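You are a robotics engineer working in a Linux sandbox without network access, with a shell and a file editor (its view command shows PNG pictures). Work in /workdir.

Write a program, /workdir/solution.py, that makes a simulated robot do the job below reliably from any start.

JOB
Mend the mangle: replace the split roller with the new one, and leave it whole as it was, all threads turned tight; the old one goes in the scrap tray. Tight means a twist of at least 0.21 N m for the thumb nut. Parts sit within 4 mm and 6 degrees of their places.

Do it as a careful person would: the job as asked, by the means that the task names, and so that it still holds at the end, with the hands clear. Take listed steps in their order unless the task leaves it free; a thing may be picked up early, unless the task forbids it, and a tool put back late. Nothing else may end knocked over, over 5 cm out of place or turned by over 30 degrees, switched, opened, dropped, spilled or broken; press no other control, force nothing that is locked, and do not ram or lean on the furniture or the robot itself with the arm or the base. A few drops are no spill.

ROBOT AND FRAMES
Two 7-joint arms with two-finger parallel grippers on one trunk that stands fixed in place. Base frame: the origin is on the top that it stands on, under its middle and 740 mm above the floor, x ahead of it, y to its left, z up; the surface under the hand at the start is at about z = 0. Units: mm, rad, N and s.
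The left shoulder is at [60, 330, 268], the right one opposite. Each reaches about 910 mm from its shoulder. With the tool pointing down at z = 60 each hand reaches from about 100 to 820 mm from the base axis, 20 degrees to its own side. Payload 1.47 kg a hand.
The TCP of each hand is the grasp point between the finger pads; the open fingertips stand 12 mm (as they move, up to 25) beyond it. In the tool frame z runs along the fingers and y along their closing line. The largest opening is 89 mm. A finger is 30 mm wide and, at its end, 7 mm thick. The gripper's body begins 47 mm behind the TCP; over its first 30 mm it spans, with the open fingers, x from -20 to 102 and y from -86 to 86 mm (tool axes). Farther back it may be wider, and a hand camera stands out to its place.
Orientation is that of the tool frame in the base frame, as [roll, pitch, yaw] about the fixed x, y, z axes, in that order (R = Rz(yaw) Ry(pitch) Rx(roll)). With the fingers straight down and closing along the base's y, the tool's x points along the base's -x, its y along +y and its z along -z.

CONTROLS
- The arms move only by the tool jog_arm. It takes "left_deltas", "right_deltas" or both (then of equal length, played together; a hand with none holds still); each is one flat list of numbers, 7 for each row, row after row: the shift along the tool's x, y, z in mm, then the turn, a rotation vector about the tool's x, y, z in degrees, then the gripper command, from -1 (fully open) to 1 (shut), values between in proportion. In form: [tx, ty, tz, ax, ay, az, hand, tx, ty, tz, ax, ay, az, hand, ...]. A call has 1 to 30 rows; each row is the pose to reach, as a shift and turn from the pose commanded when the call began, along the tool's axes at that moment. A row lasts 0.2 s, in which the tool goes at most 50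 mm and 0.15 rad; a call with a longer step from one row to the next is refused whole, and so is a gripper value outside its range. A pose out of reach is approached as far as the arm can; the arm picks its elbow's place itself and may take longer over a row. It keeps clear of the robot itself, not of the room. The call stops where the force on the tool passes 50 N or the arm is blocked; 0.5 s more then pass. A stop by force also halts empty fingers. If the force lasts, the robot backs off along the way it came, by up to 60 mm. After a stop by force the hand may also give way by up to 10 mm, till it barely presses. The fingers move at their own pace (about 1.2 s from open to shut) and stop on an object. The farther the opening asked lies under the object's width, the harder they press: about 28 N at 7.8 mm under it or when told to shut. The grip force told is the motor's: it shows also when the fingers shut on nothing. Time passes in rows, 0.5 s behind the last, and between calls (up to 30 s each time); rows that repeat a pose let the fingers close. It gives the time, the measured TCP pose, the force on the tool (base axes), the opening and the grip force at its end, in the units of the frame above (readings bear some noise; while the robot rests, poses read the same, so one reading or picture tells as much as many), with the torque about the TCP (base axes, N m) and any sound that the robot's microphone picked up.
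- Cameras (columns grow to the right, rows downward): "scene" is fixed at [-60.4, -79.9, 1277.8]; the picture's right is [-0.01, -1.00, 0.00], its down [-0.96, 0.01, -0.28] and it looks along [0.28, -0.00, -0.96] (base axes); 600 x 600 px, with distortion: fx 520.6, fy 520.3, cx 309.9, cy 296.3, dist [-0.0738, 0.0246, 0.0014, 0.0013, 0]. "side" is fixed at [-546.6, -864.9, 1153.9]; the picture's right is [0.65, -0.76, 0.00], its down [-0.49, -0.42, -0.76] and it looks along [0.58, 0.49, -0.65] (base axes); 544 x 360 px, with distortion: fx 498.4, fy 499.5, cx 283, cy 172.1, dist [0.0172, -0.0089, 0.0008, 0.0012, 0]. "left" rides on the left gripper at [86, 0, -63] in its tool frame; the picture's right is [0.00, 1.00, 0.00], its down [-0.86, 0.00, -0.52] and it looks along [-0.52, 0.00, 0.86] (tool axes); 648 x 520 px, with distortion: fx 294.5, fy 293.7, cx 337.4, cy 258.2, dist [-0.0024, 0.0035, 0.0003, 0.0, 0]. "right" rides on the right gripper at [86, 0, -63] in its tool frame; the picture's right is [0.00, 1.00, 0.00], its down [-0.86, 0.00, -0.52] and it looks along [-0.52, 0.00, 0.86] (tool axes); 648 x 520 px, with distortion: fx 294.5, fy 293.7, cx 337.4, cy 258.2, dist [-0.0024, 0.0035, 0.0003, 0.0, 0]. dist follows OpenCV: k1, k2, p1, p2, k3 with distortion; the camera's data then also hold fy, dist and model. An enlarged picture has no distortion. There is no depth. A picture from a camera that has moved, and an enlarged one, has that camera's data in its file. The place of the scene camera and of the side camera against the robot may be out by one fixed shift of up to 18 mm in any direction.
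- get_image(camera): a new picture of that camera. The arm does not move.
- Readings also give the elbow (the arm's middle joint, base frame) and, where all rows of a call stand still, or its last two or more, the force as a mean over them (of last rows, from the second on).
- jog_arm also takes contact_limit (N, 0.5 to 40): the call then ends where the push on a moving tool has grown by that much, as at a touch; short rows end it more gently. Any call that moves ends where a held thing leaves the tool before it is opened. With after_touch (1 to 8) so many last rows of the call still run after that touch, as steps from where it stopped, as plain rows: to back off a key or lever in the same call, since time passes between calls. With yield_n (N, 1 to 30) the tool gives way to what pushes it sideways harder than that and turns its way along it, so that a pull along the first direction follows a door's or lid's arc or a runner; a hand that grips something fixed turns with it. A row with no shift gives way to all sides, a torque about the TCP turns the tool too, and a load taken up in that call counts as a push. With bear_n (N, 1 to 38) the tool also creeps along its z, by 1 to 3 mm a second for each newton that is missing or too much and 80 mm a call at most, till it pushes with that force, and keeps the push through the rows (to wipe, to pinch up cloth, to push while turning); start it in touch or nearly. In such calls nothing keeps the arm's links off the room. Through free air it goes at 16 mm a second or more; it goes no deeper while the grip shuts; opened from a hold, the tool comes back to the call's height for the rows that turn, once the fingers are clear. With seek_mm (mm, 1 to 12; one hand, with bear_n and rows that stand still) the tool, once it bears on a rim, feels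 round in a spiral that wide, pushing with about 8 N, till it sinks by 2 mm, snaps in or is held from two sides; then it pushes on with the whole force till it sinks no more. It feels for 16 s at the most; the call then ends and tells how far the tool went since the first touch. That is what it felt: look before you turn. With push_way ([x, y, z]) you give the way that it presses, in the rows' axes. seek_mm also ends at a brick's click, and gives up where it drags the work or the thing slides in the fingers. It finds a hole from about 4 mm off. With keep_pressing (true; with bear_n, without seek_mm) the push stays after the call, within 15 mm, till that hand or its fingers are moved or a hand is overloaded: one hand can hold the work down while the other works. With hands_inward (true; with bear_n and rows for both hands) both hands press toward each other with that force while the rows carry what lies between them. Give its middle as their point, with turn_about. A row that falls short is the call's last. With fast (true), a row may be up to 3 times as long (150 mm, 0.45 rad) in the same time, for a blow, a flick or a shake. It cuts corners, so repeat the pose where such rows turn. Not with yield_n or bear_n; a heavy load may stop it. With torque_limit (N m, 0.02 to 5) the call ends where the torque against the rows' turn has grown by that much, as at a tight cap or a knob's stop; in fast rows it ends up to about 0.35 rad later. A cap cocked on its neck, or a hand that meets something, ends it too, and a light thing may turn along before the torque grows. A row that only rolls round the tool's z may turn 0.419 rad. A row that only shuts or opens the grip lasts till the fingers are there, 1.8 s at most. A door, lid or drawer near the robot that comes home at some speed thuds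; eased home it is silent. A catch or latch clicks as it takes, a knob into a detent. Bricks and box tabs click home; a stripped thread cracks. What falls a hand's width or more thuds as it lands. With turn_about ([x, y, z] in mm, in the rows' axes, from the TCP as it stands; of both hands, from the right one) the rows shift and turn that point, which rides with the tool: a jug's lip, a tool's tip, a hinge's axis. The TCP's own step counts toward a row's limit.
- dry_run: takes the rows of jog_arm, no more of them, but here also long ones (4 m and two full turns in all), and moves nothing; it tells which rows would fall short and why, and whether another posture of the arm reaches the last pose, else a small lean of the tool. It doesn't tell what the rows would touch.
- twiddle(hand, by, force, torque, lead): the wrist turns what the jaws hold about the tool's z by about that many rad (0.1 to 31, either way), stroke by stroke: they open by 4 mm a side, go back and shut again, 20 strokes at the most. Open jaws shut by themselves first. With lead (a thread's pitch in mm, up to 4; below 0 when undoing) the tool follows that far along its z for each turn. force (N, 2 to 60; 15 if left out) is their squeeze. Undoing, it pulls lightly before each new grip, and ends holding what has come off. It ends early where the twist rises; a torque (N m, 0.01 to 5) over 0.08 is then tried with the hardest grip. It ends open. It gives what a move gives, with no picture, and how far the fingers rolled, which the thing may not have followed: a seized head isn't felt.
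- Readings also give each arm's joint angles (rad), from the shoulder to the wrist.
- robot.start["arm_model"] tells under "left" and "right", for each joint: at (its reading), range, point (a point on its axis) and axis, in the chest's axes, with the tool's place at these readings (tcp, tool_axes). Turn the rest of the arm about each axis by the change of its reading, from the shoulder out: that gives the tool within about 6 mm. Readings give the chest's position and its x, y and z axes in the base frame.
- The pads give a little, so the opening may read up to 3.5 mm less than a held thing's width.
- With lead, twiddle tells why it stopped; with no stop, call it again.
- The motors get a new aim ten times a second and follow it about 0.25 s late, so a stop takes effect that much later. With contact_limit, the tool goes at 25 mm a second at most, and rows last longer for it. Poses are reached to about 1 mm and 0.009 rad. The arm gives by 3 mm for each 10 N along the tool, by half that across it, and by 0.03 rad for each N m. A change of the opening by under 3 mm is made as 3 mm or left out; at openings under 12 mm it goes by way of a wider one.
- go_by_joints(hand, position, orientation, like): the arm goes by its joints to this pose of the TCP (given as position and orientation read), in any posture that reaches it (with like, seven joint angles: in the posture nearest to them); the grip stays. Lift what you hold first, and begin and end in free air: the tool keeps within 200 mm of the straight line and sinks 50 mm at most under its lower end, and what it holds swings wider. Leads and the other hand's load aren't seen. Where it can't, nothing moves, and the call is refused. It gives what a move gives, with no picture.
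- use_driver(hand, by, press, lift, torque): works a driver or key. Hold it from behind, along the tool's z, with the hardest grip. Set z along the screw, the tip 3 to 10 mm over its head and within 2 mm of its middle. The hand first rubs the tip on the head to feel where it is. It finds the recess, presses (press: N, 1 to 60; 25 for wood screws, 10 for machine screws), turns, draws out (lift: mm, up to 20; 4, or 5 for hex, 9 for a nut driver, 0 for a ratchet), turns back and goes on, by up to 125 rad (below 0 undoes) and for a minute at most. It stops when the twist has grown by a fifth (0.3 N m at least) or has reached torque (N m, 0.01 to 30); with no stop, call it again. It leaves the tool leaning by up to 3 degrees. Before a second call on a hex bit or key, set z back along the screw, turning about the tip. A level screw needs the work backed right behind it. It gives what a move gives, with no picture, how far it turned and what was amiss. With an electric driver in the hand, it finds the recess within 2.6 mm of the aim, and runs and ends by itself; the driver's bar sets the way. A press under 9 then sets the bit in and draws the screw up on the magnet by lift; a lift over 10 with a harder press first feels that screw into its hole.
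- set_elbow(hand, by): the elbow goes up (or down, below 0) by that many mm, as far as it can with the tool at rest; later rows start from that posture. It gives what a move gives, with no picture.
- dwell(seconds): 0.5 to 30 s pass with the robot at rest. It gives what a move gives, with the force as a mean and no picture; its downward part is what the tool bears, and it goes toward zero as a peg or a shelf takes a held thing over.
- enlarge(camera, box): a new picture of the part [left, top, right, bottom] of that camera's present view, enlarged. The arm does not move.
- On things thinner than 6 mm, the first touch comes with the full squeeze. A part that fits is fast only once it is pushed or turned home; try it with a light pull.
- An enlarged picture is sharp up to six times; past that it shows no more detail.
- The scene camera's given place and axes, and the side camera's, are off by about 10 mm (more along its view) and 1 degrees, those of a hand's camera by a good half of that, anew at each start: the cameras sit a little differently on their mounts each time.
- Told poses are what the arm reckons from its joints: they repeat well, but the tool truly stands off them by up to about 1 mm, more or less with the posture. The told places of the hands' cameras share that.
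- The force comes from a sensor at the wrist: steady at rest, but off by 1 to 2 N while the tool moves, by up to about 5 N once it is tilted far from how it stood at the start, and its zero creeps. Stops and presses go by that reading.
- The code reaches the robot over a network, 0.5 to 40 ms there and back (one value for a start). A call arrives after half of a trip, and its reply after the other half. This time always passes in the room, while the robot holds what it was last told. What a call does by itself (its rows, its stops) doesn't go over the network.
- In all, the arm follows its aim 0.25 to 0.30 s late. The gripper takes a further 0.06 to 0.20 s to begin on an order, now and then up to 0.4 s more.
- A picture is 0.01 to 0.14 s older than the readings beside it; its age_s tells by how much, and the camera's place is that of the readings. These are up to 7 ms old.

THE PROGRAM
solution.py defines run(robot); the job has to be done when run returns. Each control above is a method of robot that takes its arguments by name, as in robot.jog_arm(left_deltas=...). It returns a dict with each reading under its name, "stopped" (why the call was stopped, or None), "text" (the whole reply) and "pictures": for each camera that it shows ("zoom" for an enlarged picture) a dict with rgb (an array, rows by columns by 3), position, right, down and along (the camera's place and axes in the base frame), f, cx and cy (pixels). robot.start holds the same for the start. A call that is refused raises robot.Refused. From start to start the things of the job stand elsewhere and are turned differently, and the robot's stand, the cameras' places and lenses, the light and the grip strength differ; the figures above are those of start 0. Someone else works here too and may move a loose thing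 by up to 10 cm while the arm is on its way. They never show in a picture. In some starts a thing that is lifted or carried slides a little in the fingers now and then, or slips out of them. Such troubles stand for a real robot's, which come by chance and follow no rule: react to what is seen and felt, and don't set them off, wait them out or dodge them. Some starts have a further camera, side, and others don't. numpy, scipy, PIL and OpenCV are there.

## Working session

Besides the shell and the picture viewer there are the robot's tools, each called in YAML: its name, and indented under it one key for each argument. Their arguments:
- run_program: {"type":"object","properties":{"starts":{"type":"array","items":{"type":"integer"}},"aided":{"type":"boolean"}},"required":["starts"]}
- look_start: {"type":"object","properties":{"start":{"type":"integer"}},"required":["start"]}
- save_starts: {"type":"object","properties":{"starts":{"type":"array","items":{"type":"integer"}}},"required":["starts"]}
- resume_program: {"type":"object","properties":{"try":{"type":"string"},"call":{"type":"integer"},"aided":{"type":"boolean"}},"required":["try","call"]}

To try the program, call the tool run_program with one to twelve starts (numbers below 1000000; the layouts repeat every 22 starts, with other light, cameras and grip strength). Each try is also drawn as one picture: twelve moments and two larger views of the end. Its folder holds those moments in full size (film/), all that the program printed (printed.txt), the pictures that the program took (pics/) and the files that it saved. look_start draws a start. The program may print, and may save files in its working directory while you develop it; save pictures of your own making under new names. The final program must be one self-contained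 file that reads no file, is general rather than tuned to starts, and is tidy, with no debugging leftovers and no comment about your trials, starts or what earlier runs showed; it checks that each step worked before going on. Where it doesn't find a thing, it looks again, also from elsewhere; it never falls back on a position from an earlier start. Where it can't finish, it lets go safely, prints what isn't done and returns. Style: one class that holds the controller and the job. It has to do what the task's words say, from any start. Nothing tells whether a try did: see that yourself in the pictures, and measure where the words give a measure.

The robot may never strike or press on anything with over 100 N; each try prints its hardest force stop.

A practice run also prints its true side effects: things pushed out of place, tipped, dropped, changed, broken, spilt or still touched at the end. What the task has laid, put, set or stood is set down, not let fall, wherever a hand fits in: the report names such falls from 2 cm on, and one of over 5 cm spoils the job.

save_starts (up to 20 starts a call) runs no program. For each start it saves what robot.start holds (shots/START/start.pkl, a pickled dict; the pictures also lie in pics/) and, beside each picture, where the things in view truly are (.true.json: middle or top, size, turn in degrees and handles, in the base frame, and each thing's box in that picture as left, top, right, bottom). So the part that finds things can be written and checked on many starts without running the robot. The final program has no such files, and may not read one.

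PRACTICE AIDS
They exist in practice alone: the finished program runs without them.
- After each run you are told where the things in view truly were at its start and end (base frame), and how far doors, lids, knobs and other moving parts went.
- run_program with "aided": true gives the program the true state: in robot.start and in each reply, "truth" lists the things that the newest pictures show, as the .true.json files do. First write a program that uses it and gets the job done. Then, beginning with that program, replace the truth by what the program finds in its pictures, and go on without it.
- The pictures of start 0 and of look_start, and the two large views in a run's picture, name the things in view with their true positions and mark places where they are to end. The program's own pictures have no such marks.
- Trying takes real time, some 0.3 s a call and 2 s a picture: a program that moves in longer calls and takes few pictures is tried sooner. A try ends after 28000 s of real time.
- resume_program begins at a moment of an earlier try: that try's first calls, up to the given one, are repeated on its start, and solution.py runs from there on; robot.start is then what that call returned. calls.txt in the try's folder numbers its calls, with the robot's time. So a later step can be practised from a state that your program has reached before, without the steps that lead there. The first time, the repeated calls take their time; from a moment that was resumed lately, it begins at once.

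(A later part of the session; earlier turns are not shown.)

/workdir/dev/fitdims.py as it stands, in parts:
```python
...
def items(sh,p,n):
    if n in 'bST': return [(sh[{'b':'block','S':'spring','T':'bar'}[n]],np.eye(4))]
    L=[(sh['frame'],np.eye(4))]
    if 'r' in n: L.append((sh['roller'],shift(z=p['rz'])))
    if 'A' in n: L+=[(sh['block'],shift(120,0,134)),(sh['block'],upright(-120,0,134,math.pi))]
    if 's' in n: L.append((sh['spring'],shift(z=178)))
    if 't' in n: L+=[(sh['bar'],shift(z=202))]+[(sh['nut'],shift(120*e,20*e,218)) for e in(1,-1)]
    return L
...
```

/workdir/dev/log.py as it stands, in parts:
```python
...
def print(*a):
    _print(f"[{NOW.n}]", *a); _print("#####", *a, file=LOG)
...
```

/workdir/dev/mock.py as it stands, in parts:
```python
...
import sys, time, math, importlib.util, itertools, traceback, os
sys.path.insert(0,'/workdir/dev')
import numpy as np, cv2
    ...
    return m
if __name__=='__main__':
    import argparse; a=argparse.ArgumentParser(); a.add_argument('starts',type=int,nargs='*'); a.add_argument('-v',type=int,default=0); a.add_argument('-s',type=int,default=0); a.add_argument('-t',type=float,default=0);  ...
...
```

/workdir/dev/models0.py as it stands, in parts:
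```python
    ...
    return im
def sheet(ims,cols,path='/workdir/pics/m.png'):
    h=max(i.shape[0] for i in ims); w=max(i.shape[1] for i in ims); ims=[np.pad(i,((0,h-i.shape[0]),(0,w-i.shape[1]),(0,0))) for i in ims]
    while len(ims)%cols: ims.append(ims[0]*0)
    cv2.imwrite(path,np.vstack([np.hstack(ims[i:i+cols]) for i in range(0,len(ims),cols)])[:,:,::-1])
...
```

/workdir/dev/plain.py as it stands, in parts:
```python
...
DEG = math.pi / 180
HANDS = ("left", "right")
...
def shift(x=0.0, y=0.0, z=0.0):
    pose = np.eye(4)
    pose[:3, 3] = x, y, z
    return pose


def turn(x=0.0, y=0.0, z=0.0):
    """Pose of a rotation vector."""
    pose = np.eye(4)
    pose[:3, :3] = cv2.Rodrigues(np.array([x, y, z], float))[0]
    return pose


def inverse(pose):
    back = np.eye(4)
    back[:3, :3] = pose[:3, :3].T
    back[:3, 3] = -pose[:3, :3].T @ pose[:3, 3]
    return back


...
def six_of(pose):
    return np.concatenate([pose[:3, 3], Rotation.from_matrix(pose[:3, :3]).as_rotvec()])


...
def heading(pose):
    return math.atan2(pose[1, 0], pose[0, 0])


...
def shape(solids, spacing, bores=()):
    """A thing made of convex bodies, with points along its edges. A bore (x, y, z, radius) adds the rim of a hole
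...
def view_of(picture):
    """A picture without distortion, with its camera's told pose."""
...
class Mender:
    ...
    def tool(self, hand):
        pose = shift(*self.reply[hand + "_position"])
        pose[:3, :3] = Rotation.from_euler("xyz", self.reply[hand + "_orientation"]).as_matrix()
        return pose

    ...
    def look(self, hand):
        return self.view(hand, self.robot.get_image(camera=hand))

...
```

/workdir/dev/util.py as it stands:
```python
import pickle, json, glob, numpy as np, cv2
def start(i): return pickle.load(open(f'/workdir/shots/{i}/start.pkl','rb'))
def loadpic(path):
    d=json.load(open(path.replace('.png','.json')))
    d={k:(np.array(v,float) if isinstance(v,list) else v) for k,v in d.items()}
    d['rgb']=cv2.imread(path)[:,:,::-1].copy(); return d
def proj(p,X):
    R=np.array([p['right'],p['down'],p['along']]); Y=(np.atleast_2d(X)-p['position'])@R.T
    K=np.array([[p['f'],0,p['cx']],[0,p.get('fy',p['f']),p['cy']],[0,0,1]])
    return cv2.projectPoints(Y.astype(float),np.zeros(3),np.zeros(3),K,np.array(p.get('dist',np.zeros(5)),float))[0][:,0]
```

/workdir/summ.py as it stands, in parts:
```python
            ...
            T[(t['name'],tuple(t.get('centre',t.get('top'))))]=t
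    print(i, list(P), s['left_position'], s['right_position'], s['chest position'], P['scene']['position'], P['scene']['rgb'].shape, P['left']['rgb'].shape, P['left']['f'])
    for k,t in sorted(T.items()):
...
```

```bash
cd /workdir; cat > dev/rec.py <<'E'
import sys,pickle,glob,json,numpy as np,cv2
sys.path.insert(0,'/workdir/dev')
from plain import *
from util import loadpic
np.set_printoptions(precision=2,suppress=True,linewidth=200)
def load(name):
    d=glob.glob(f'/workdir/runs/{name}*')[0]; r=Record(**pickle.load(open(d+'/record.pkl','rb'))); r.dir=d
    first=r.replies[0].get('first',0)
    files=sorted(f for f in glob.glob(d+'/pics/*.png') if not f.split('/')[-1].startswith('000'))
    calls=[i+first for i,x in enumerate(r.replies) if x.get('name') in('get_image','enlarge')]
    files=files[len(files)-len(calls):]
    r.files={(c,r.replies[c-first]['kw']['camera']):f for c,f in zip(calls,files)}
    for h in HANDS: r.files[0,h]=f'{d}/pics/000_{h}.png'
    r.first=first
    return r
def tool_of(x,h):
    p=shift(*x[h+'_position']); p[:3,:3]=Rotation.from_euler('xyz',x[h+'_orientation']).as_matrix(); return p
def reading(r,c):
    c-=r.first
    while 'left_position' not in r.replies[c]: c-=1
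    return r.replies[c]
def overlay(r,f,scale=1.5,crop=False,k=0):
    c,h,pose,px,out=f['views'][k]; v=view_of(loadpic(r.files[c,h]))
    im=cv2.resize(v.rgb,None,fx=scale,fy=scale,interpolation=cv2.INTER_CUBIC)
    for q,o in zip(px,out): cv2.circle(im,tuple(int(v) for v in np.rint(((q+0.5)*scale-0.5)*16)),12,(255,0,0) if o else (255,0,255),-1,cv2.LINE_AA,4)
    if crop and len(px):
        a=np.maximum((px.min(0)-25)*scale,0).astype(int); b=((px.max(0)+25)*scale).astype(int); im=im[a[1]:b[1],a[0]:b[0]].copy()
    cv2.putText(im,'%d %s %s %.2f n%d'%(c,f['name'],f['who'][-8:],f['share'],f['count']),(3,14),0,0.5,(255,255,0),1)
    return im
def sheet(ims,cols,path='/workdir/pics/m.png'):
    h=max(i.shape[0] for i in ims); w=max(i.shape[1] for i in ims); ims=[np.pad(i,((0,h-i.shape[0]),(0,w-i.shape[1]),(0,0))) for i in ims]
    while len(ims)%cols: ims.append(ims[0]*0)
    cv2.imwrite(path,np.vstack([np.hstack(ims[i:i+cols]) for i in range(0,len(ims),cols)])[:,:,::-1])
if __name__=='__main__':
    r=load(sys.argv[1]); scale=float(sys.argv[2]); cols=int(sys.argv[3]); ims=[]
    for a in sys.argv[4:]:
        c,_,name=a.partition(':'); crop=name.endswith('+'); name=name.rstrip('+')
        fs=[f for f in r.fits if f['n']==int(c) and f['name'].startswith(name)]
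        if fs:
            f=max(fs,key=lambda f:f['share']); ims+=[overlay(r,f,scale,crop,k) for k in range(len(f['views']))]
        else: ims.append(cv2.resize(loadpic([v for k,v in r.files.items() if k[0]==int(c)][0])['rgb'],None,fx=scale,fy=scale))
    sheet(ims,cols)
E
python3 - <<'E'
import sys; sys.path.insert(0,'/workdir/dev')
from rec import *
r=load('012')
for (c,h),f in sorted(r.files.items()):
    v=view_of(loadpic(f)); x=reading(r,c); T=tool_of(x,h); B=inverse(T)@v.told
    print(c,h,T[:3,3],'yaw %4.0f'%(heading(T)/DEG),B[:3,3],six_of(turn(y=-0.5445)@turn(z=math.pi/2)@np.eye(4))[3:]*0+Rotation.from_matrix(B[:3,:3]).as_euler('xyz',degrees=True))
E
```

```text
0 left [375.8 270.7 446.4] yaw -180 [ 85.7   -0.61 -63.4 ] [-31.02  -0.04  89.94]
0 right [ 371.6 -125.   481.8] yaw  180 [ 85.3   -0.05 -63.2 ] [-31.03  -0.    89.87]
5 left [250.  580.2 450.1] yaw  100 [ 85.53   0.5  -63.04] [-31.07  -0.08  89.9 ]
6 right [ 250.2 -580.9  450. ] yaw -100 [ 86.08  -0.93 -63.68] [-31.05   0.11  89.9 ]
8 right [202.9 -18.4 366.8] yaw  -60 [ 86.7   -0.93 -63.32] [-31.2    0.11  89.95]
10 right [219.6 120.8 371.3] yaw   60 [ 86.63   1.09 -63.47] [-31.17  -0.02  90.01]
12 right [ 92.2  54.4 369.1] yaw -180 [ 85.31   0.16 -63.06] [-31.05  -0.01  89.96]
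16 left [178.2 139.  367.8] yaw   91 [ 85.64   0.45 -63.3 ] [-31.18  -0.04  89.99]
19 left [103.6  12.9 370. ] yaw -150 [ 85.9   -0.76 -63.04] [-31.08   0.03  89.96]
21 left [248.3  12.5 370.3] yaw  -30 [ 86.66   0.29 -63.07] [-31.23   0.01  89.89]
23 left [158.8 176.  326.5] yaw   -2 [ 86.7    0.71 -63.03] [-31.21   0.03  89.91]
47 left [376.3 131.9  88.8] yaw  -32 [ 86.98   0.17 -63.23] [-31.21   0.1   89.89]
53 left [191.4 -65.3 326.1] yaw  -92 [ 86.91  -0.44 -63.27] [-31.07   0.08  89.88]
78 left [376.3 -11.4  87.6] yaw  -32 [ 86.77   0.67 -63.44] [-31.23   0.    89.89]
84 left [173.9  21.5 308.3] yaw  -92 [ 87.01  -0.31 -63.47] [-31.04   0.1   89.93]
92 left [494.3 100.6  87.1] yaw  -92 [ 86.82  -0.55 -63.1 ] [-31.17   0.08  89.95]
98 left [175.8  54.8 288.8] yaw  -92 [ 86.92  -0.34 -63.2 ] [-31.13   0.13  89.95]
113 left [471.7 348.2  91. ] yaw -152 [ 86.18  -0.64 -62.73] [-31.06   0.02  89.94]
120 left [179.7 173.3 269.8] yaw  178 [ 85.9   -0.61 -63.35] [-31.06  -0.04  89.95]
130 left [399.8 227.2 115.9] yaw -152 [ 86.13  -0.9  -63.27] [-31.04   0.01  89.95]
136 left [172.5 -65.9 270.7] yaw  178 [ 85.75  -0.6  -63.33] [-31.06  -0.05  89.92]
144 left [352.3 -84.7 115.3] yaw  178 [ 85.84  -0.75 -63.23] [-31.05  -0.03  89.84]
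151 left [176.4  54.2 221.4] yaw  -92 [ 86.93  -0.38 -63.26] [-31.19   0.14  89.88]
159 left [288.6 351.2 161.4] yaw -159 [ 86.02  -0.99 -63.5 ] [-31.04   0.06  89.91]
166 left [592.1 203.7  95.5] yaw  -92 [ 86.45  -0.43 -62.93] [-31.1    0.1   89.91]
173 left [590.6 144.3 113.8] yaw  -91 [ 86.61  -0.6  -63.2 ] [-31.09   0.08  89.91]
180 left [289.4 351.8 160.5] yaw -160 [ 86.02  -0.92 -63.04] [-31.04   0.02  89.91]
185 left [591.6 205.3  95.1] yaw  -92 [ 86.56  -0.53 -63.18] [-31.12   0.02  89.93]
191 left [591.8 144.  114.3] yaw  -92 [ 86.92  -0.58 -63.2 ] [-31.12   0.07  89.85]
198 left [289.5 351.9 162.4] yaw -160 [ 85.9   -0.63 -63.14] [-31.05   0.01  89.91]
204 left [591.2 202.7  94.8] yaw  -92 [ 86.95  -0.57 -62.92] [-31.19   0.08  89.86]
210 left [589.8 143.5 113.8] yaw  -92 [ 86.6   -0.72 -63.1 ] [-31.15   0.05  89.89]
217 left [288.5 351.  161.7] yaw -160 [ 85.91  -0.9  -63.34] [-30.99   0.01  89.94]
```

```bash
cd /workdir; grep -v "truth\|stroke\|dry_" runs/012_start4/log.txt | cut -c1-190 | awk '/Done: take off the second thumb/{f=1} f' | sed -n 1,125p
```

```text
##### Done: take off the second thumb nut.
83 t220 L jog_ approach>go 13r [-187.7, 77.3, -202.7, -0.1, -0.4, 60.0]  -> [173.9, 21.5, 308.3] (0.3 0.1 -91.6) F[-0.3, -0.5, 0.0] T[0.08, -0.05, 0.0] w47.5 
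84 t0 L get_ approach>look drift [ 1.29  0.47 -0.11 -0.24 -0.04 -0.02]
      fit measure_mangle FRAME [84] (174.8 53.8 -0.1 | 0.1 0.2 88.3) moved [-0.9   0.53 -0.12] [ 0.08  0.18 -0.11] share 0.94 n 601
      mangle (175.3 54.6 -0.0 | 0.0 -0.0 88.4) seen (174.9 53.9 -0.1 | 0.1 0.2 88.3) mount [ 2.41  3.67 -6.35] [-0.23  0.56 -0.35]
86 t221 L jog_ bring>take 2r [-0.9, -0.2, 38.3, -0.4, 0.3, 0.0]  -> [174.8, 22.3, 270.5] (-0.2 0.1 -91.6) F[-0.3, -0.7, 0.5] T[0.09, -0.04, 0.01] w47.5 
87 t224 L jog_ bring>take 9r [-0.1, 0.4, 41.5, 0.1, 0.3, 0.0] {'contact_limit': 5} -> [174.3, 22.5, 228.6] (-0.3 -0.3 -91.6) F[-0.4, -0.7, 0.1] T[0.11, -0.05, 0.01] w47.5 
88 t225 L jog_ take>grip 1r [0.0, 0.0, 0.0, 0.0, 0.0, 0.0]  -> [174.2, 22.6, 228.7] (-0.3 -0.4 -91.6) F[-0.38, -0.58, 0.39] T[0.09, -0.03, 0.01] w36.1 
89 t227 L jog_ take>draw_out 8r [0.2, 0.2, -35.5, 0.0, 0.0, 0.0] {'contact_limit': 9.6} -> [173.8, 22.5, 264.8] (-0.2 -0.5 -91.6) F[-0.3, -0.5, -1.1] T[0.02, -0.04, 0.01] w36.1 
90 t228 L jog_ take>draw_out 1r [0.1, -0.3, -19.4, -0.1, -0.1, -0.0]  -> [174.7, 22.4, 283.9] (-0.3 -0.4 -91.6) F[-0.4, -0.6, -1.3] T[0.05, -0.06, 0.0] w36.1 
91 t232 L jog_ carry>go 14r [-87.7, -319.1, 194.8, 0.3, -0.4, 0.0]  -> [494.3, 100.6, 87.1] (0.1 0.0 -91.6) F[-0.3, -0.5, -1.1] T[0.03, -0.04, 0.0] w36.1 
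92 t0 L get_ carry>look drift [ 0.96  0.16  0.08 -0.19 -0.25  0.03]
      fit measure_load BAR [92] (495.9 133.1 60.5 | -0.2 -0.4 88.3) moved [ 0.55 -0.65  0.41] [-0.07 -0.42 -0.1 ] share 0.97 n 159
      fit measure_load BAR [92] (495.9 133.1 60.5 | -0.2 -0.4 88.3) moved [ 0.56 -0.65  0.42] [-0.07 -0.43 -0.1 ] share 0.96 n 159
93 t233 L jog_ bring>set_down 3r [0.9, -0.2, 46.3, -0.2, 0.4, -0.2]  -> [494.4, 100.3, 41.2] (-0.1 -0.5 -91.2) F[-0.1, -0.6, -1.1] T[0.05, -0.01, 0.0] w36.1 
94 t235 L jog_ set_down>lower 12r [0.4, -0.2, 20.4, 0.0, -0.1, 0.3] {'contact_limit': 3} -> [494.5, 99.2, 27.3] (-0.2 0.0 -91.7) F[-0.5, -0.7, -1.3] T[0.07, -0.07, 0.0] w36.1 stopped in row 
95 t236 L jog_ let_go>grip 1r [0.0, 0.0, 0.0, 0.0, 0.0, 0.0]  -> [494.9, 99.1, 27.3] (-0.2 0.0 -91.7) F[-0.43, -0.57, -0.09] T[0.08, -0.06, 0.0] w48.4 
96 t238 L jog_ set_down>let_go 4r [-0.0, 0.0, -80.0, 0.0, 0.0, 0.0]  -> [495.1, 100.0, 107.2] (-0.1 0.0 -91.7) F[-0.4, -0.6, 0.2] T[0.1, -0.05, 0.0] w48.4 
##### Done: take off the top bar.
97 t241 L jog_ approach>go 13r [54.7, 318.6, -181.3, 0.1, -0.0, -0.1]  -> [175.8, 54.8, 288.8] (-0.1 0.0 -91.7) F[-0.4, -0.7, 0.3] T[0.11, -0.05, 0.0] w27.3 
98 t0 L get_ approach>look drift [ 1.1   0.44  0.04 -0.28 -0.19  0.02]
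      fit measure_mangle FRAME [98] (174.9 54.1 -0.1 | 0.1 0.2 88.3) moved [-0.52  0.31 -0.06] [ 0.08  0.16 -0.14] share 0.88 n 932
      mangle (175.2 54.6 -0.0 | 0.0 -0.0 88.4) seen (175.0 54.2 -0.0 | 0.1 0.1 88.3) mount [ 2.39  3.64 -6.37] [-0.24  0.57 -0.38]
100 t242 L jog_ bring>take 2r [0.1, 0.3, 42.3, 0.0, 0.1, -0.0]  -> [174.9, 54.1, 247.6] (-0.2 0.1 -91.7) F[-0.4, -0.7, 0.4] T[0.11, -0.07, 0.01] w27.3 
101 t243 L jog_ take>settle 1r [-0.6, -0.5, 1.1, 0.1, 0.3, 0.0]  -> [175.7, 54.4, 246.2] (-0.2 -0.4 -91.7) F[-0.4, -0.5, 0.2] T[0.07, -0.06, 0.0] w27.3 
102 t245 L jog_ bring>take 8r [-0.5, 0.2, 37.2, 0.1, -0.3, -0.1] {'contact_limit': 5} -> [175.0, 55.1, 208.2] (0.2 -0.4 -91.7) F[-0.4, -0.3, 0.5] T[0.05, -0.05, 0.0] w27.3 
103 t246 L jog_ take>settle 1r [0.4, -0.3, -0.7, -0.3, -0.3, -0.1]  -> [176.2, 54.9, 209.5] (-0.2 0.1 -91.2) F[-0.4, -0.3, 0.2] T[0.05, -0.06, 0.0] w27.3 
104 t247 L jog_ take>settle 1r [0.3, 0.9, 0.6, 0.1, 0.3, 0.5]  -> [174.5, 54.1, 208.7] (0.2 -0.4 -91.8) F[-0.4, -0.4, 0.1] T[0.06, -0.07, 0.0] w27.3 
105 t248 L jog_ take>settle 1r [-0.6, -0.8, -0.3, -0.3, -0.3, -0.1]  -> [176.2, 55.0, 209.0] (-0.2 0.1 -91.8) F[-0.3, -0.4, 0.2] T[0.07, -0.05, 0.01] w27.3 
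106 t248 L jog_ take>settle 1r [0.4, 0.9, 0.0, 0.1, 0.3, -0.1]  -> [175.0, 55.0, 208.8] (-0.3 -0.4 -91.8) F[-0.5, -0.5, 0.2] T[0.08, -0.07, 0.0] w27.3 
107 t250 L jog_ take>grip 1r [0.0, 0.0, 0.0, 0.0, 0.0, 0.0]  -> [174.7, 54.0, 208.9] (-0.3 -0.4 -91.8) F[-0.44, -0.54, 0.22] T[0.08, -0.06, 0.0] w14.7 
108 t251 L jog_ take>draw_out 6r [0.2, 0.1, -27.1, 0.0, 0.0, 0.0] {'contact_limit': 9.35} -> [174.7, 54.4, 236.2] (-0.2 -0.4 -91.8) F[-0.7, -0.4, -1.4] T[0.07, -0.1, 0.0] w14.7 
109 t253 L jog_ take>draw_out 3r [0.8, 0.2, -51.8, -0.1, 0.0, -0.0]  -> [174.2, 53.8, 287.8] (-0.3 -0.4 -91.8) F[-0.5, -0.7, -1.5] T[0.11, -0.07, 0.0] w14.7 
110 t254 L jog_ go>go_round 4r [1.1, 0.7, -152.2, 0.0, 0.0, 0.0]  -> [174.0, 53.3, 439.1] (-0.3 -0.3 -91.8) F[-0.8, -0.4, -1.3] T[0.06, -0.11, 0.01] w14.7 
111 t257 L go_b go>go_round  -> [472.2, 348.5, 439.9] (0.1 -0.1 -151.2) F[-1.0, -0.3, -1.3] T[0.05, -0.13, 0.0] w14.7 
112 t260 L jog_ go>go_round 9r [-0.3, 0.2, 348.9, -0.1, -0.1, 0.4]  -> [471.7, 348.2, 91.0] (0.0 -0.1 -151.7) F[-0.6, -0.6, -1.3] T[0.09, -0.08, 0.0] w14.7 
113 t0 L get_ carry>look drift [ 0.44  0.04  0.61 -0.11 -0.07  0.  ]
      fit measure_load SPRING [113] (472.3 347.6 60.4 | -0.3 -0.0 28.4) moved [ 0.31 -0.74  0.37] [-0.25 -0.15  0.07] share 0.96 n 154
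      fit measure_load SPRING [113] (472.2 347.6 60.4 | -0.3 -0.0 28.4) moved [ 0.22 -0.74  0.41] [-0.25 -0.16  0.07] share 0.96 n 154
114 t261 L jog_ bring>set_down 3r [-0.0, 0.3, 46.4, -0.3, 0.0, -0.1]  -> [472.2, 349.2, 45.0] (-0.4 0.2 -151.7) F[-0.6, -0.4, -1.0] T[0.07, -0.11, 0.0] w14.7 
115 t262 L jog_ set_down>settle 1r [1.0, -0.4, 0.4, 0.2, 0.4, -0.1]  -> [471.2, 348.1, 44.1] (-0.2 -0.6 -151.8) F[-0.6, -0.5, -1.0] T[0.09, -0.09, 0.0] w14.7 
116 t264 L jog_ set_down>lower 11r [-0.6, 0.1, 19.5, -0.0, -0.4, -0.1] {'contact_limit': 3} -> [472.1, 348.3, 30.6] (-0.3 -0.2 -151.8) F[-0.4, -0.6, -0.9] T[0.1, -0.07, 0.0] w14.7 stopped in
117 t265 L jog_ let_go>grip 1r [0.0, 0.0, 0.0, 0.0, 0.0, 0.0]  -> [471.9, 348.3, 30.5] (-0.1 0.2 -151.8) F[-0.51, -0.41, 0.33] T[0.08, -0.09, 0.01] w27.3 
118 t267 L jog_ set_down>let_go 4r [-0.3, -0.0, -80.0, 0.0, 0.0, 0.0]  -> [472.1, 348.0, 110.9] (-0.0 0.2 -151.8) F[-0.8, -0.3, 0.2] T[0.06, -0.1, -0.01] w27.3 
##### Done: take off the leaf spring.
119 t270 L jog_ approach>go 15r [340.0, -14.3, -160.5, 0.1, 0.2, 29.7]  -> [179.7, 173.3, 269.8] (-0.3 -0.2 178.4) F[-0.5, -0.3, 0.4] T[0.06, -0.07, 0.0] w41.1 
120 t0 L get_ approach>look drift [ 0.16 -0.02 -0.    0.01 -0.06  0.02]
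      fit measure_mangle FRAME [120] (175.2 53.9 -0.5 | 0.1 0.2 88.3) moved [-0.67  0.03 -0.45] [ 0.11  0.18 -0.15] share 0.78 n 732
      mangle (175.2 54.6 -0.0 | 0.0 -0.0 88.4) seen (175.2 54.0 -0.5 | 0.1 0.2 88.3) mount [ 2.39  3.61 -6.38] [-0.25  0.57 -0.36]
122 t272 L jog_ bring>take 2r [0.4, 1.1, 34.6, 0.5, -0.0, 0.2]  -> [179.1, 174.5, 235.9] (0.2 -0.2 178.4) F[-0.9, -0.4, 0.2] T[0.06, -0.14, 0.01] w41.1 
123 t274 L jog_ bring>take 10r [-0.3, 0.1, 46.7, -0.0, -0.1, 0.1] {'contact_limit': 5} -> [179.3, 174.3, 189.3] (0.2 -0.2 178.4) F[-0.4, -0.6, 0.4] T[0.09, -0.06, 0.0] w41.1 
124 t275 L jog_ take>grip 1r [0.0, 0.0, 0.0, 0.0, 0.0, 0.0]  -> [179.2, 174.7, 188.9] (0.1 -0.3 178.4) F[-0.66, 0.7, 0.57] T[0.12, -0.09, -0.01] w29.3 
125 t276 L jog_ take>give_way 2r [0.0, 0.2, 0.0, 0.0, 0.0, 0.0]  -> [179.2, 174.7, 188.9] (0.1 -0.2 178.4) F[-0.7, 1.6, 0.6] T[0.14, -0.07, -0.02] w29.3 
126 t277 L jog_ take>give_way 2r [0.0, 0.4, 0.0, 0.0, 0.0, 0.0]  -> [179.2, 174.7, 188.9] (0.2 -0.2 178.4) F[-0.6, 0.3, 0.4] T[0.09, -0.06, 0.0] w29.3 
127 t281 L jog_ take>draw_out 15r [0.3, -0.3, -72.1, 0.0, 0.0, 0.0] {'contact_limit': 9.3} -> [179.3, 175.2, 261.1] (0.3 -0.1 178.4) F[-0.6, -0.5, -1.2] T[0.07, -0.09, 0.0] w29.3 
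128 t282 L jog_ take>draw_out 3r [0.2, -0.8, -51.9, -0.1, 0.1, -0.0]  -> [178.8, 175.3, 313.2] (0.3 -0.1 178.4) F[-0.8, -0.2, -1.3] T[0.04, -0.12, 0.0] w29.3 
129 t285 L jog_ carry>go 11r [-220.0, 60.1, 196.4, -0.3, -0.2, -30.0]  -> [399.8, 227.2, 115.9] (-0.1 0.1 -151.6) F[-0.7, -0.2, -1.0] T[0.04, -0.11, 0.0] w29.3 
130 t0 L get_ carry>look drift [ 0.41 -0.26  0.11 -0.08 -0.02  0.02]
      fit measure_load BLOCK [130] (400.7 227.1 60.3 | 0.1 -0.5 118.4) moved [-0.64 -0.59  0.37] [ 0.26 -0.41  0.02] share 0.82 n 157
      fit measure_load BLOCK [130] (400.7 227.0 60.2 | 0.4 -0.5 118.4) moved [-0.64 -0.58  0.29] [ 0.48 -0.37  0.04] share 0.82 n 157
131 t286 L jog_ bring>set_down 3r [0.4, 1.6, 46.3, 0.5, -0.1, 0.0]  -> [398.3, 228.7, 70.1] (0.6 0.2 -151.7) F[-0.5, -0.3, -1.3] T[0.05, -0.06, 0.0] w29.3 
132 t289 L jog_ set_down>lower 12r [-0.3, -0.2, 20.5, -0.2, -0.1, -0.1] {'contact_limit': 3} -> [399.6, 228.4, 54.7] (0.2 0.4 -151.7) F[-0.8, -0.2, 0.4] T[0.04, -0.08, 0.01] w29.3 stopped in
133 t290 L jog_ let_go>grip 1r [0.0, 0.0, 0.0, 0.0, 0.0, 0.0]  -> [399.6, 228.4, 54.6] (0.2 0.4 -151.7) F[-0.72, -0.34, 0.14] T[0.07, -0.09, 0.01] w40.7 
134 t291 L jog_ set_down>let_go 4r [-0.6, -0.0, -80.0, 0.0, 0.0, 0.0]  -> [399.4, 229.2, 134.5] (0.2 0.4 -151.7) F[-0.8, -0.3, 0.1] T[0.06, -0.11, 0.01] w40.7 
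##### Done: take off the first bearing block.
135 t295 L jog_ approach>go 15r [338.9, -152.2, -137.3, -0.1, 0.5, 29.9]  -> [172.5, -65.9, 270.7] (0.2 -0.1 178.5) F[-0.7, -0.4, 0.1] T[0.07, -0.1, 0.0] w40.7 
136 t0 L get_ approach>look drift [ 0.    0.02  0.02  0.02 -0.07 -0.03]
      fit measure_mangle FRAME [136] (174.5 55.0 -0.3 | 0.1 -0.1 88.5) moved [ 0.4   0.72 -0.33] [ 0.09 -0.12  0.09] share 0.79 n 700
      mangle (175.1 54.6 -0.0 | 0.0 -0.0 88.3) seen (174.7 55.1 -0.3 | 0.1 -0.1 88.4) mount [ 2.56  3.63 -6.36] [-0.25  0.54 -0.31]
138 t296 L jog_ bring>take 2r [0.7, 0.6, 35.3, -0.3, 0.0, 0.0]  -> [171.9, -64.9, 235.0] (-0.3 -0.1 178.5) F[-0.9, -0.3, 0.4] T[0.06, -0.13, 0.0] w40.7 
139 t299 L jog_ bring>take 10r [0.0, -0.6, 45.6, 0.2, 0.0, 0.1] {'contact_limit': 5} -> [172.0, -65.5, 189.6] (-0.3 -0.1 178.5) F[-0.5, -0.3, 0.2] T[0.05, -0.08, 0.01] w40.7 
140 t300 L jog_ take>grip 1r [0.0, 0.0, 0.0, 0.0, 0.0, 0.0]  -> [172.0, -65.2, 189.6] (-0.1 -0.1 178.4) F[-0.67, 0.66, 0.56] T[0.09, -0.12, -0.03] w29.3 
141 t304 L jog_ take>draw_out 15r [0.1, 0.2, -71.4, 0.0, 0.0, 0.0] {'contact_limit': 9.3} -> [172.2, -65.3, 261.2] (-0.1 -0.1 178.4) F[-0.7, -0.2, -1.3] T[0.04, -0.1, 0.0] w29.3 
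142 t305 L jog_ take>draw_out 3r [0.3, 0.2, -51.8, 0.0, 0.0, 0.0]  -> [172.1, -65.4, 313.5] (-0.1 -0.1 178.5) F[-0.6, -0.3, -1.3] T[0.06, -0.1, 0.0] w29.3 
143 t308 L jog_ carry>go 11r [-180.7, -14.1, 197.1, 0.1, -0.1, 0.1]  -> [352.3, -84.7, 115.3] (-0.1 -0.1 178.4) F[-0.4, -0.2, -1.1] T[0.03, -0.06, 0.0] w29.3 
144 t0 L get_ carry>look drift [ 0.1   0.02  0.12 -0.01 -0.06 -0.18]
      fit measure_load BLOCK [144] (353.0 -85.1 58.8 | -0.4 0.3 -91.8) moved [ 0.48  0.82 -0.46] [-0.31  0.24 -0.19] share 0.81 n 152
      fit measure_load BLOCK [144] (353.2 -85.1 58.4 | -0.9 0.4 -91.8) moved [ 0.48  1.   -0.87] [-0.75  0.31 -0.12] share 0.86 n 152
145 t309 L jog_ bring>set_down 3r [1.4, 1.3, 44.9, 0.3, -0.4, -0.2]  -> [350.1, -83.2, 71.2] (0.5 0.4 178.4) F[-0.5, -0.2, -1.2] T[0.04, -0.06, -0.01] w29.3 
146 t310 L jog_ set_down>settle 1r [-0.8, -0.0, 0.8, -0.3, 0.1, -0.1]  -> [351.1, -83.0, 69.9] (0.4 0.3 178.5) F[-0.6, -0.3, -1.2] T[0.05, -0.09, 0.0] w29.3 
147 t312 L jog_ set_down>lower 11r [0.3, -0.1, 19.4, -0.2, 0.0, 0.0] {'contact_limit': 3} -> [350.4, -83.7, 55.4] (-0.0 0.4 178.5) F[-0.2, -0.2, 0.4] T[0.02, -0.05, 0.0] w29.3 stopped in row
148 t313 L jog_ let_go>grip 1r [0.0, 0.0, 0.0, 0.0, 0.0, 0.0]  -> [350.4, -83.7, 55.4] (-0.0 0.4 178.5) F[-0.32, -0.2, 0.36] T[0.05, -0.05, 0.0] w40.7 
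149 t315 L jog_ set_down>let_go 4r [-0.6, -0.0, -80.0, 0.0, 0.0, 0.0]  -> [350.7, -83.2, 135.1] (-0.0 0.4 178.5) F[-0.5, -0.4, 0.1] T[0.07, -0.07, 0.0] w40.7 
##### Done: take off the second bearing block.
150 t318 L jog_ approach>go 14r [178.3, 133.3, -86.7, -0.3, 0.4, -89.8]  -> [176.4, 54.2, 221.4] (-0.1 0.2 -91.5) F[-0.4, -0.6, 0.3] T[0.1, -0.07, 0.0] w55.7 
151 t0 L get_ approach>look drift [ 1.05  0.51 -0.11 -0.3  -0.28 -0.11]
      fit measure_mangle FRAME [151] (175.0 54.3 0.1 | 0.0 0.1 88.3) moved [-0.35  0.06  0.1 ] [-0.01  0.09 -0.05] share 0.93 n 616
      mangle (175.1 54.6 -0.0 | 0.0 -0.0 88.3) seen (175.1 54.3 0.1 | 0.0 0.1 88.3) mount [ 2.53  3.63 -6.35] [-0.25  0.54 -0.32]
153 t319 L jog_ bring>take 2r [-0.2, 1.2, 32.7, 0.1, 0.3, 0.2]  -> [174.2, 54.3, 188.4] (-0.3 -0.2 -92.0) F[-0.5, -0.4, 0.2] T[0.06, -0.07, 0.0] w55.7 
154 t322 L jog_ bring>take 10r [-0.4, -1.2, 47.7, 0.3, -0.1, -0.3] {'contact_limit': 5} -> [175.4, 54.7, 140.9] (0.2 -0.2 -91.5) F[-0.4, -0.1, 0.4] T[0.02, -0.06, 0.01] w55.7 
155 t324 L jog_ take>grip 1r [0.0, 0.0, 0.0, 0.0, 0.0, 0.0]  -> [175.5, 54.9, 140.7] (-0.0 -0.1 -91.5) F[-1.2, -0.37, 0.48] T[0.07, -0.06, 0.0] w43.6 
156 t328 L jog_ take>draw_out 17r [0.2, 0.0, -82.3, 0.0, 0.0, 0.0] {'contact_limit': 14.0} -> [175.3, 55.0, 223.4] (0.1 -0.1 -91.5) F[-0.2, -0.1, -5.1] T[0.02, -0.02, 0.0] w43.6 
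157 t329 L jog_ take>draw_out 3r [0.2, -0.3, -67.6, -0.1, -0.0, 0.0]  -> [175.5, 55.2, 291.2] (0.1 -0.1 -91.5) F[-0.4, -0.3, -5.4] T[0.04, -0.06, 0.0] w43.6 
158 t332 L jog_ carry>go 12r [-299.5, -105.9, 129.1, 0.1, -0.4, 67.8]  -> [288.6, 351.2, 161.4] (0.2 0.4 -159.3) F[-0.6, -0.5, -5.3] T[0.08, -0.09, 0.0] w43.6 
159 t0 L get_ carry>look drift [ 0.3  -0.23 -0.13 -0.16 -0.04 -0.05]
      fit measure_load ROLLER [159] (289.0 350.4 149.3 | -0.2 -0.4 20.6) moved [ 0.03 -0.91 -0.09] [-0.01  0.04 -0.15] share 0.91 n 96
      fit measure_load ROLLER [159] (289.4 350.5 149.3 | -0.2 -0.3 20.6) moved [ 0.38 -0.91 -0.09] [-0.    0.05 -0.15] share 0.91 n 97
      fit find TRAY [159] (295.6 433.9 -6.0 | -0.0 -0.4 20.1) moved [-0.41 -0.12  0.33] [-0.   -0.02 -0.57] share 0.99 n 74
      fit find TRAY [159] (297.1 431.8 -0.3 | 0.0 0.1 19.8) moved [ -8.95 -12.13  -0.31] [0.02 0.1  1.84] share 0.78 n 72
      fit find TRAY [159] (241.1 411.5 -0.1 | -0.0 -0.0 19.6) moved [  7.35 -13.54  -0.12] [-0.   -0.04  1.59] share 0.70 n 54
      fit measure_load ROLLER [159] (289.1 350.4 149.3 | -0.2 -0.4 20.6) moved [ 0.05 -0.01  0.  ] [-0.    0.   -0.01] share 0.92 n 96
      fit measure_load ROLLER [159] (289.5 350.5 149.3 | -0.2 -0.4 20.6) moved [ 0.52 -0.01 -0.01] [-0.    0.01 -0.01] share 0.90 n 97
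160 t334 L jog_ bring>set_down 6r [-34.7, 76.1, 93.3, -0.2, -0.1, 0.4]  -> [295.6, 434.9, 68.9] (-0.1 0.5 -159.9) F[-0.6, -0.2, -5.3] T[0.03, -0.08, -0.01] w43.6 
161 t335 L jog_ set_down>settle 1r [0.8, -0.0, 0.8, 0.1, 0.1, -0.2]  -> [294.2, 434.7, 67.0] (-0.0 0.5 -159.4) F[-0.4, -0.2, -5.1] T[0.03, -0.05, 0.0] w43.6 
162 t336 L jog_ set_down>settle 1r [-0.6, -0.3, -1.1, 0.1, 0.1, 0.3]  -> [295.0, 434.4, 68.6] (-0.0 0.5 -159.9) F[-0.4, -0.3, -5.3] T[0.04, -0.06, 0.0] w43.6 
163 t338 L jog_ set_down>lower 17r [0.4, 0.2, 42.5, 0.1, 0.1, -0.2] {'contact_limit': 3} -> [294.8, 434.3, 39.2] (0.0 0.5 -160.0) F[-0.4, -0.2, -5.4] T[0.04, -0.06, 0.0] w43.6 stopped in row
164 t340 L jog_ bring>set_down 5r [-1.3, 0.2, -122.9, 0.0, 0.1, -0.2]  -> [295.2, 434.4, 161.5] (-0.1 0.2 -159.5) F[-0.5, -0.3, -5.3] T[0.05, -0.06, 0.0] w43.6 
##### Trying again: the split roller found no even ground.
165 t344 L jog_ carry>go 14r [-196.3, -319.6, 67.5, -0.1, 0.2, -68.0]  -> [592.1, 203.7, 95.5] (-0.1 -0.1 -91.6) F[-0.8, -0.5, -5.3] T[0.07, -0.11, 0.0] w43.6 
166 t0 L get_ carry>look drift [ 0.66  0.38  0.36 -0.24 -0.13 -0.06]
      fit measure_load ROLLER [166] (592.4 204.9 82.9 | 0.1 0.3 88.2) moved [ 1.17  0.61 -0.55] [0.01 0.13 0.02] share 0.91 n 102
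      fit measure_load ROLLER [166] (592.4 205.2 82.8 | 0.1 0.3 88.2) moved [ 1.43  0.61 -0.57] [0.01 0.16 0.01] share 0.91 n 102
167 t345 L jog_ bring>set_down 3r [0.9, 0.3, 46.9, 0.1, -0.3, -0.1]  -> [591.8, 204.1, 48.4] (0.2 0.3 -91.6) F[-0.3, -0.5, -5.0] T[0.07, -0.06, 0.0] w43.6 
168 t346 L jog_ set_down>settle 1r [1.4, 0.1, -0.2, -0.2, 0.1, -0.1]  -> [591.3, 201.8, 48.6] (0.1 0.3 -91.6) F[-0.4, -0.4, -5.1] T[0.06, -0.06, 0.0] w43.6 
169 t348 L jog_ set_down>lower 11r [-0.8, -0.3, 20.0, -0.1, 0.1, -0.1] {'contact_limit': 3} -> [591.6, 203.1, 34.0] (0.0 0.0 -91.1) F[-0.8, 0.1, -4.7] T[0.08, -0.1, 0.01] w43.6 stopped in ro
170 t349 L jog_ let_go>grip 1r [0.0, 0.0, 0.0, 0.0, 0.0, 0.0]  -> [591.9, 203.0, 34.0] (0.1 -0.1 -91.1) F[-0.73, -0.21, -0.67] T[0.04, -0.06, 0.0] w56.1 
171 t350 L jog_ set_down>let_go 4r [0.2, 0.0, -80.0, 0.0, 0.0, 0.0]  -> [592.0, 203.1, 114.2] (0.1 0.0 -91.1) F[-0.2, 0.0, 0.5] T[0.01, -0.03, 0.01] w56.1 
172 t352 L jog_ approach>go 4r [58.8, 0.2, 0.2, -0.1, 0.0, 0.1]  -> [590.6, 144.3, 113.8] (0.0 0.0 -91.1) F[-0.4, -0.4, 0.3] T[0.07, -0.07, 0.0] w56.1 
173 t0 L get_ approach>look drift [ 0.83  0.18  0.1  -0.2  -0.12 -0.05]
      fit find ROLLER [173] (592.2 202.4 21.7 | 0.0 -0.1 88.8) moved [-1.9  -0.25 -0.33] [ 0.   -0.15  0.04] share 0.78 n 174
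      fit find ROLLER [173] (514.6 186.9 27.5 | -0.0 0.3 88.3) moved [ 0.55 -0.67 -2.46] [-0.    0.33 -1.67] share 0.36 n 115
      fit find ROLLER [173] (687.4 272.0 34.8 | 0.0 1.7 73.0) moved [ 8.95 -2.8   4.77] [-0.    1.68  1.04] share 0.08 n 53
      fit find ROLLER [173] (511.2 253.9 20.2 | -0.2 2.6 90.4) moved [ 7.16 -4.02 -9.85] [-0.02  2.63 -5.61] share 0.28 n 99
175 t354 L jog_ bring>take 3r [-58.1, -0.4, 32.1, -0.0, -0.1, 0.1]  -> [592.5, 202.8, 82.0] (-0.4 -0.1 -91.2) F[-0.4, -0.5, 0.4] T[0.08, -0.07, 0.0] w56.1 
176 t356 L jog_ bring>take 10r [0.3, 0.0, 48.3, 0.4, -0.3, -0.0] {'contact_limit': 5} -> [592.2, 202.2, 33.3] (0.1 0.4 -91.2) F[-0.3, -0.5, 0.3] T[0.07, -0.04, 0.0] w56.1 
```

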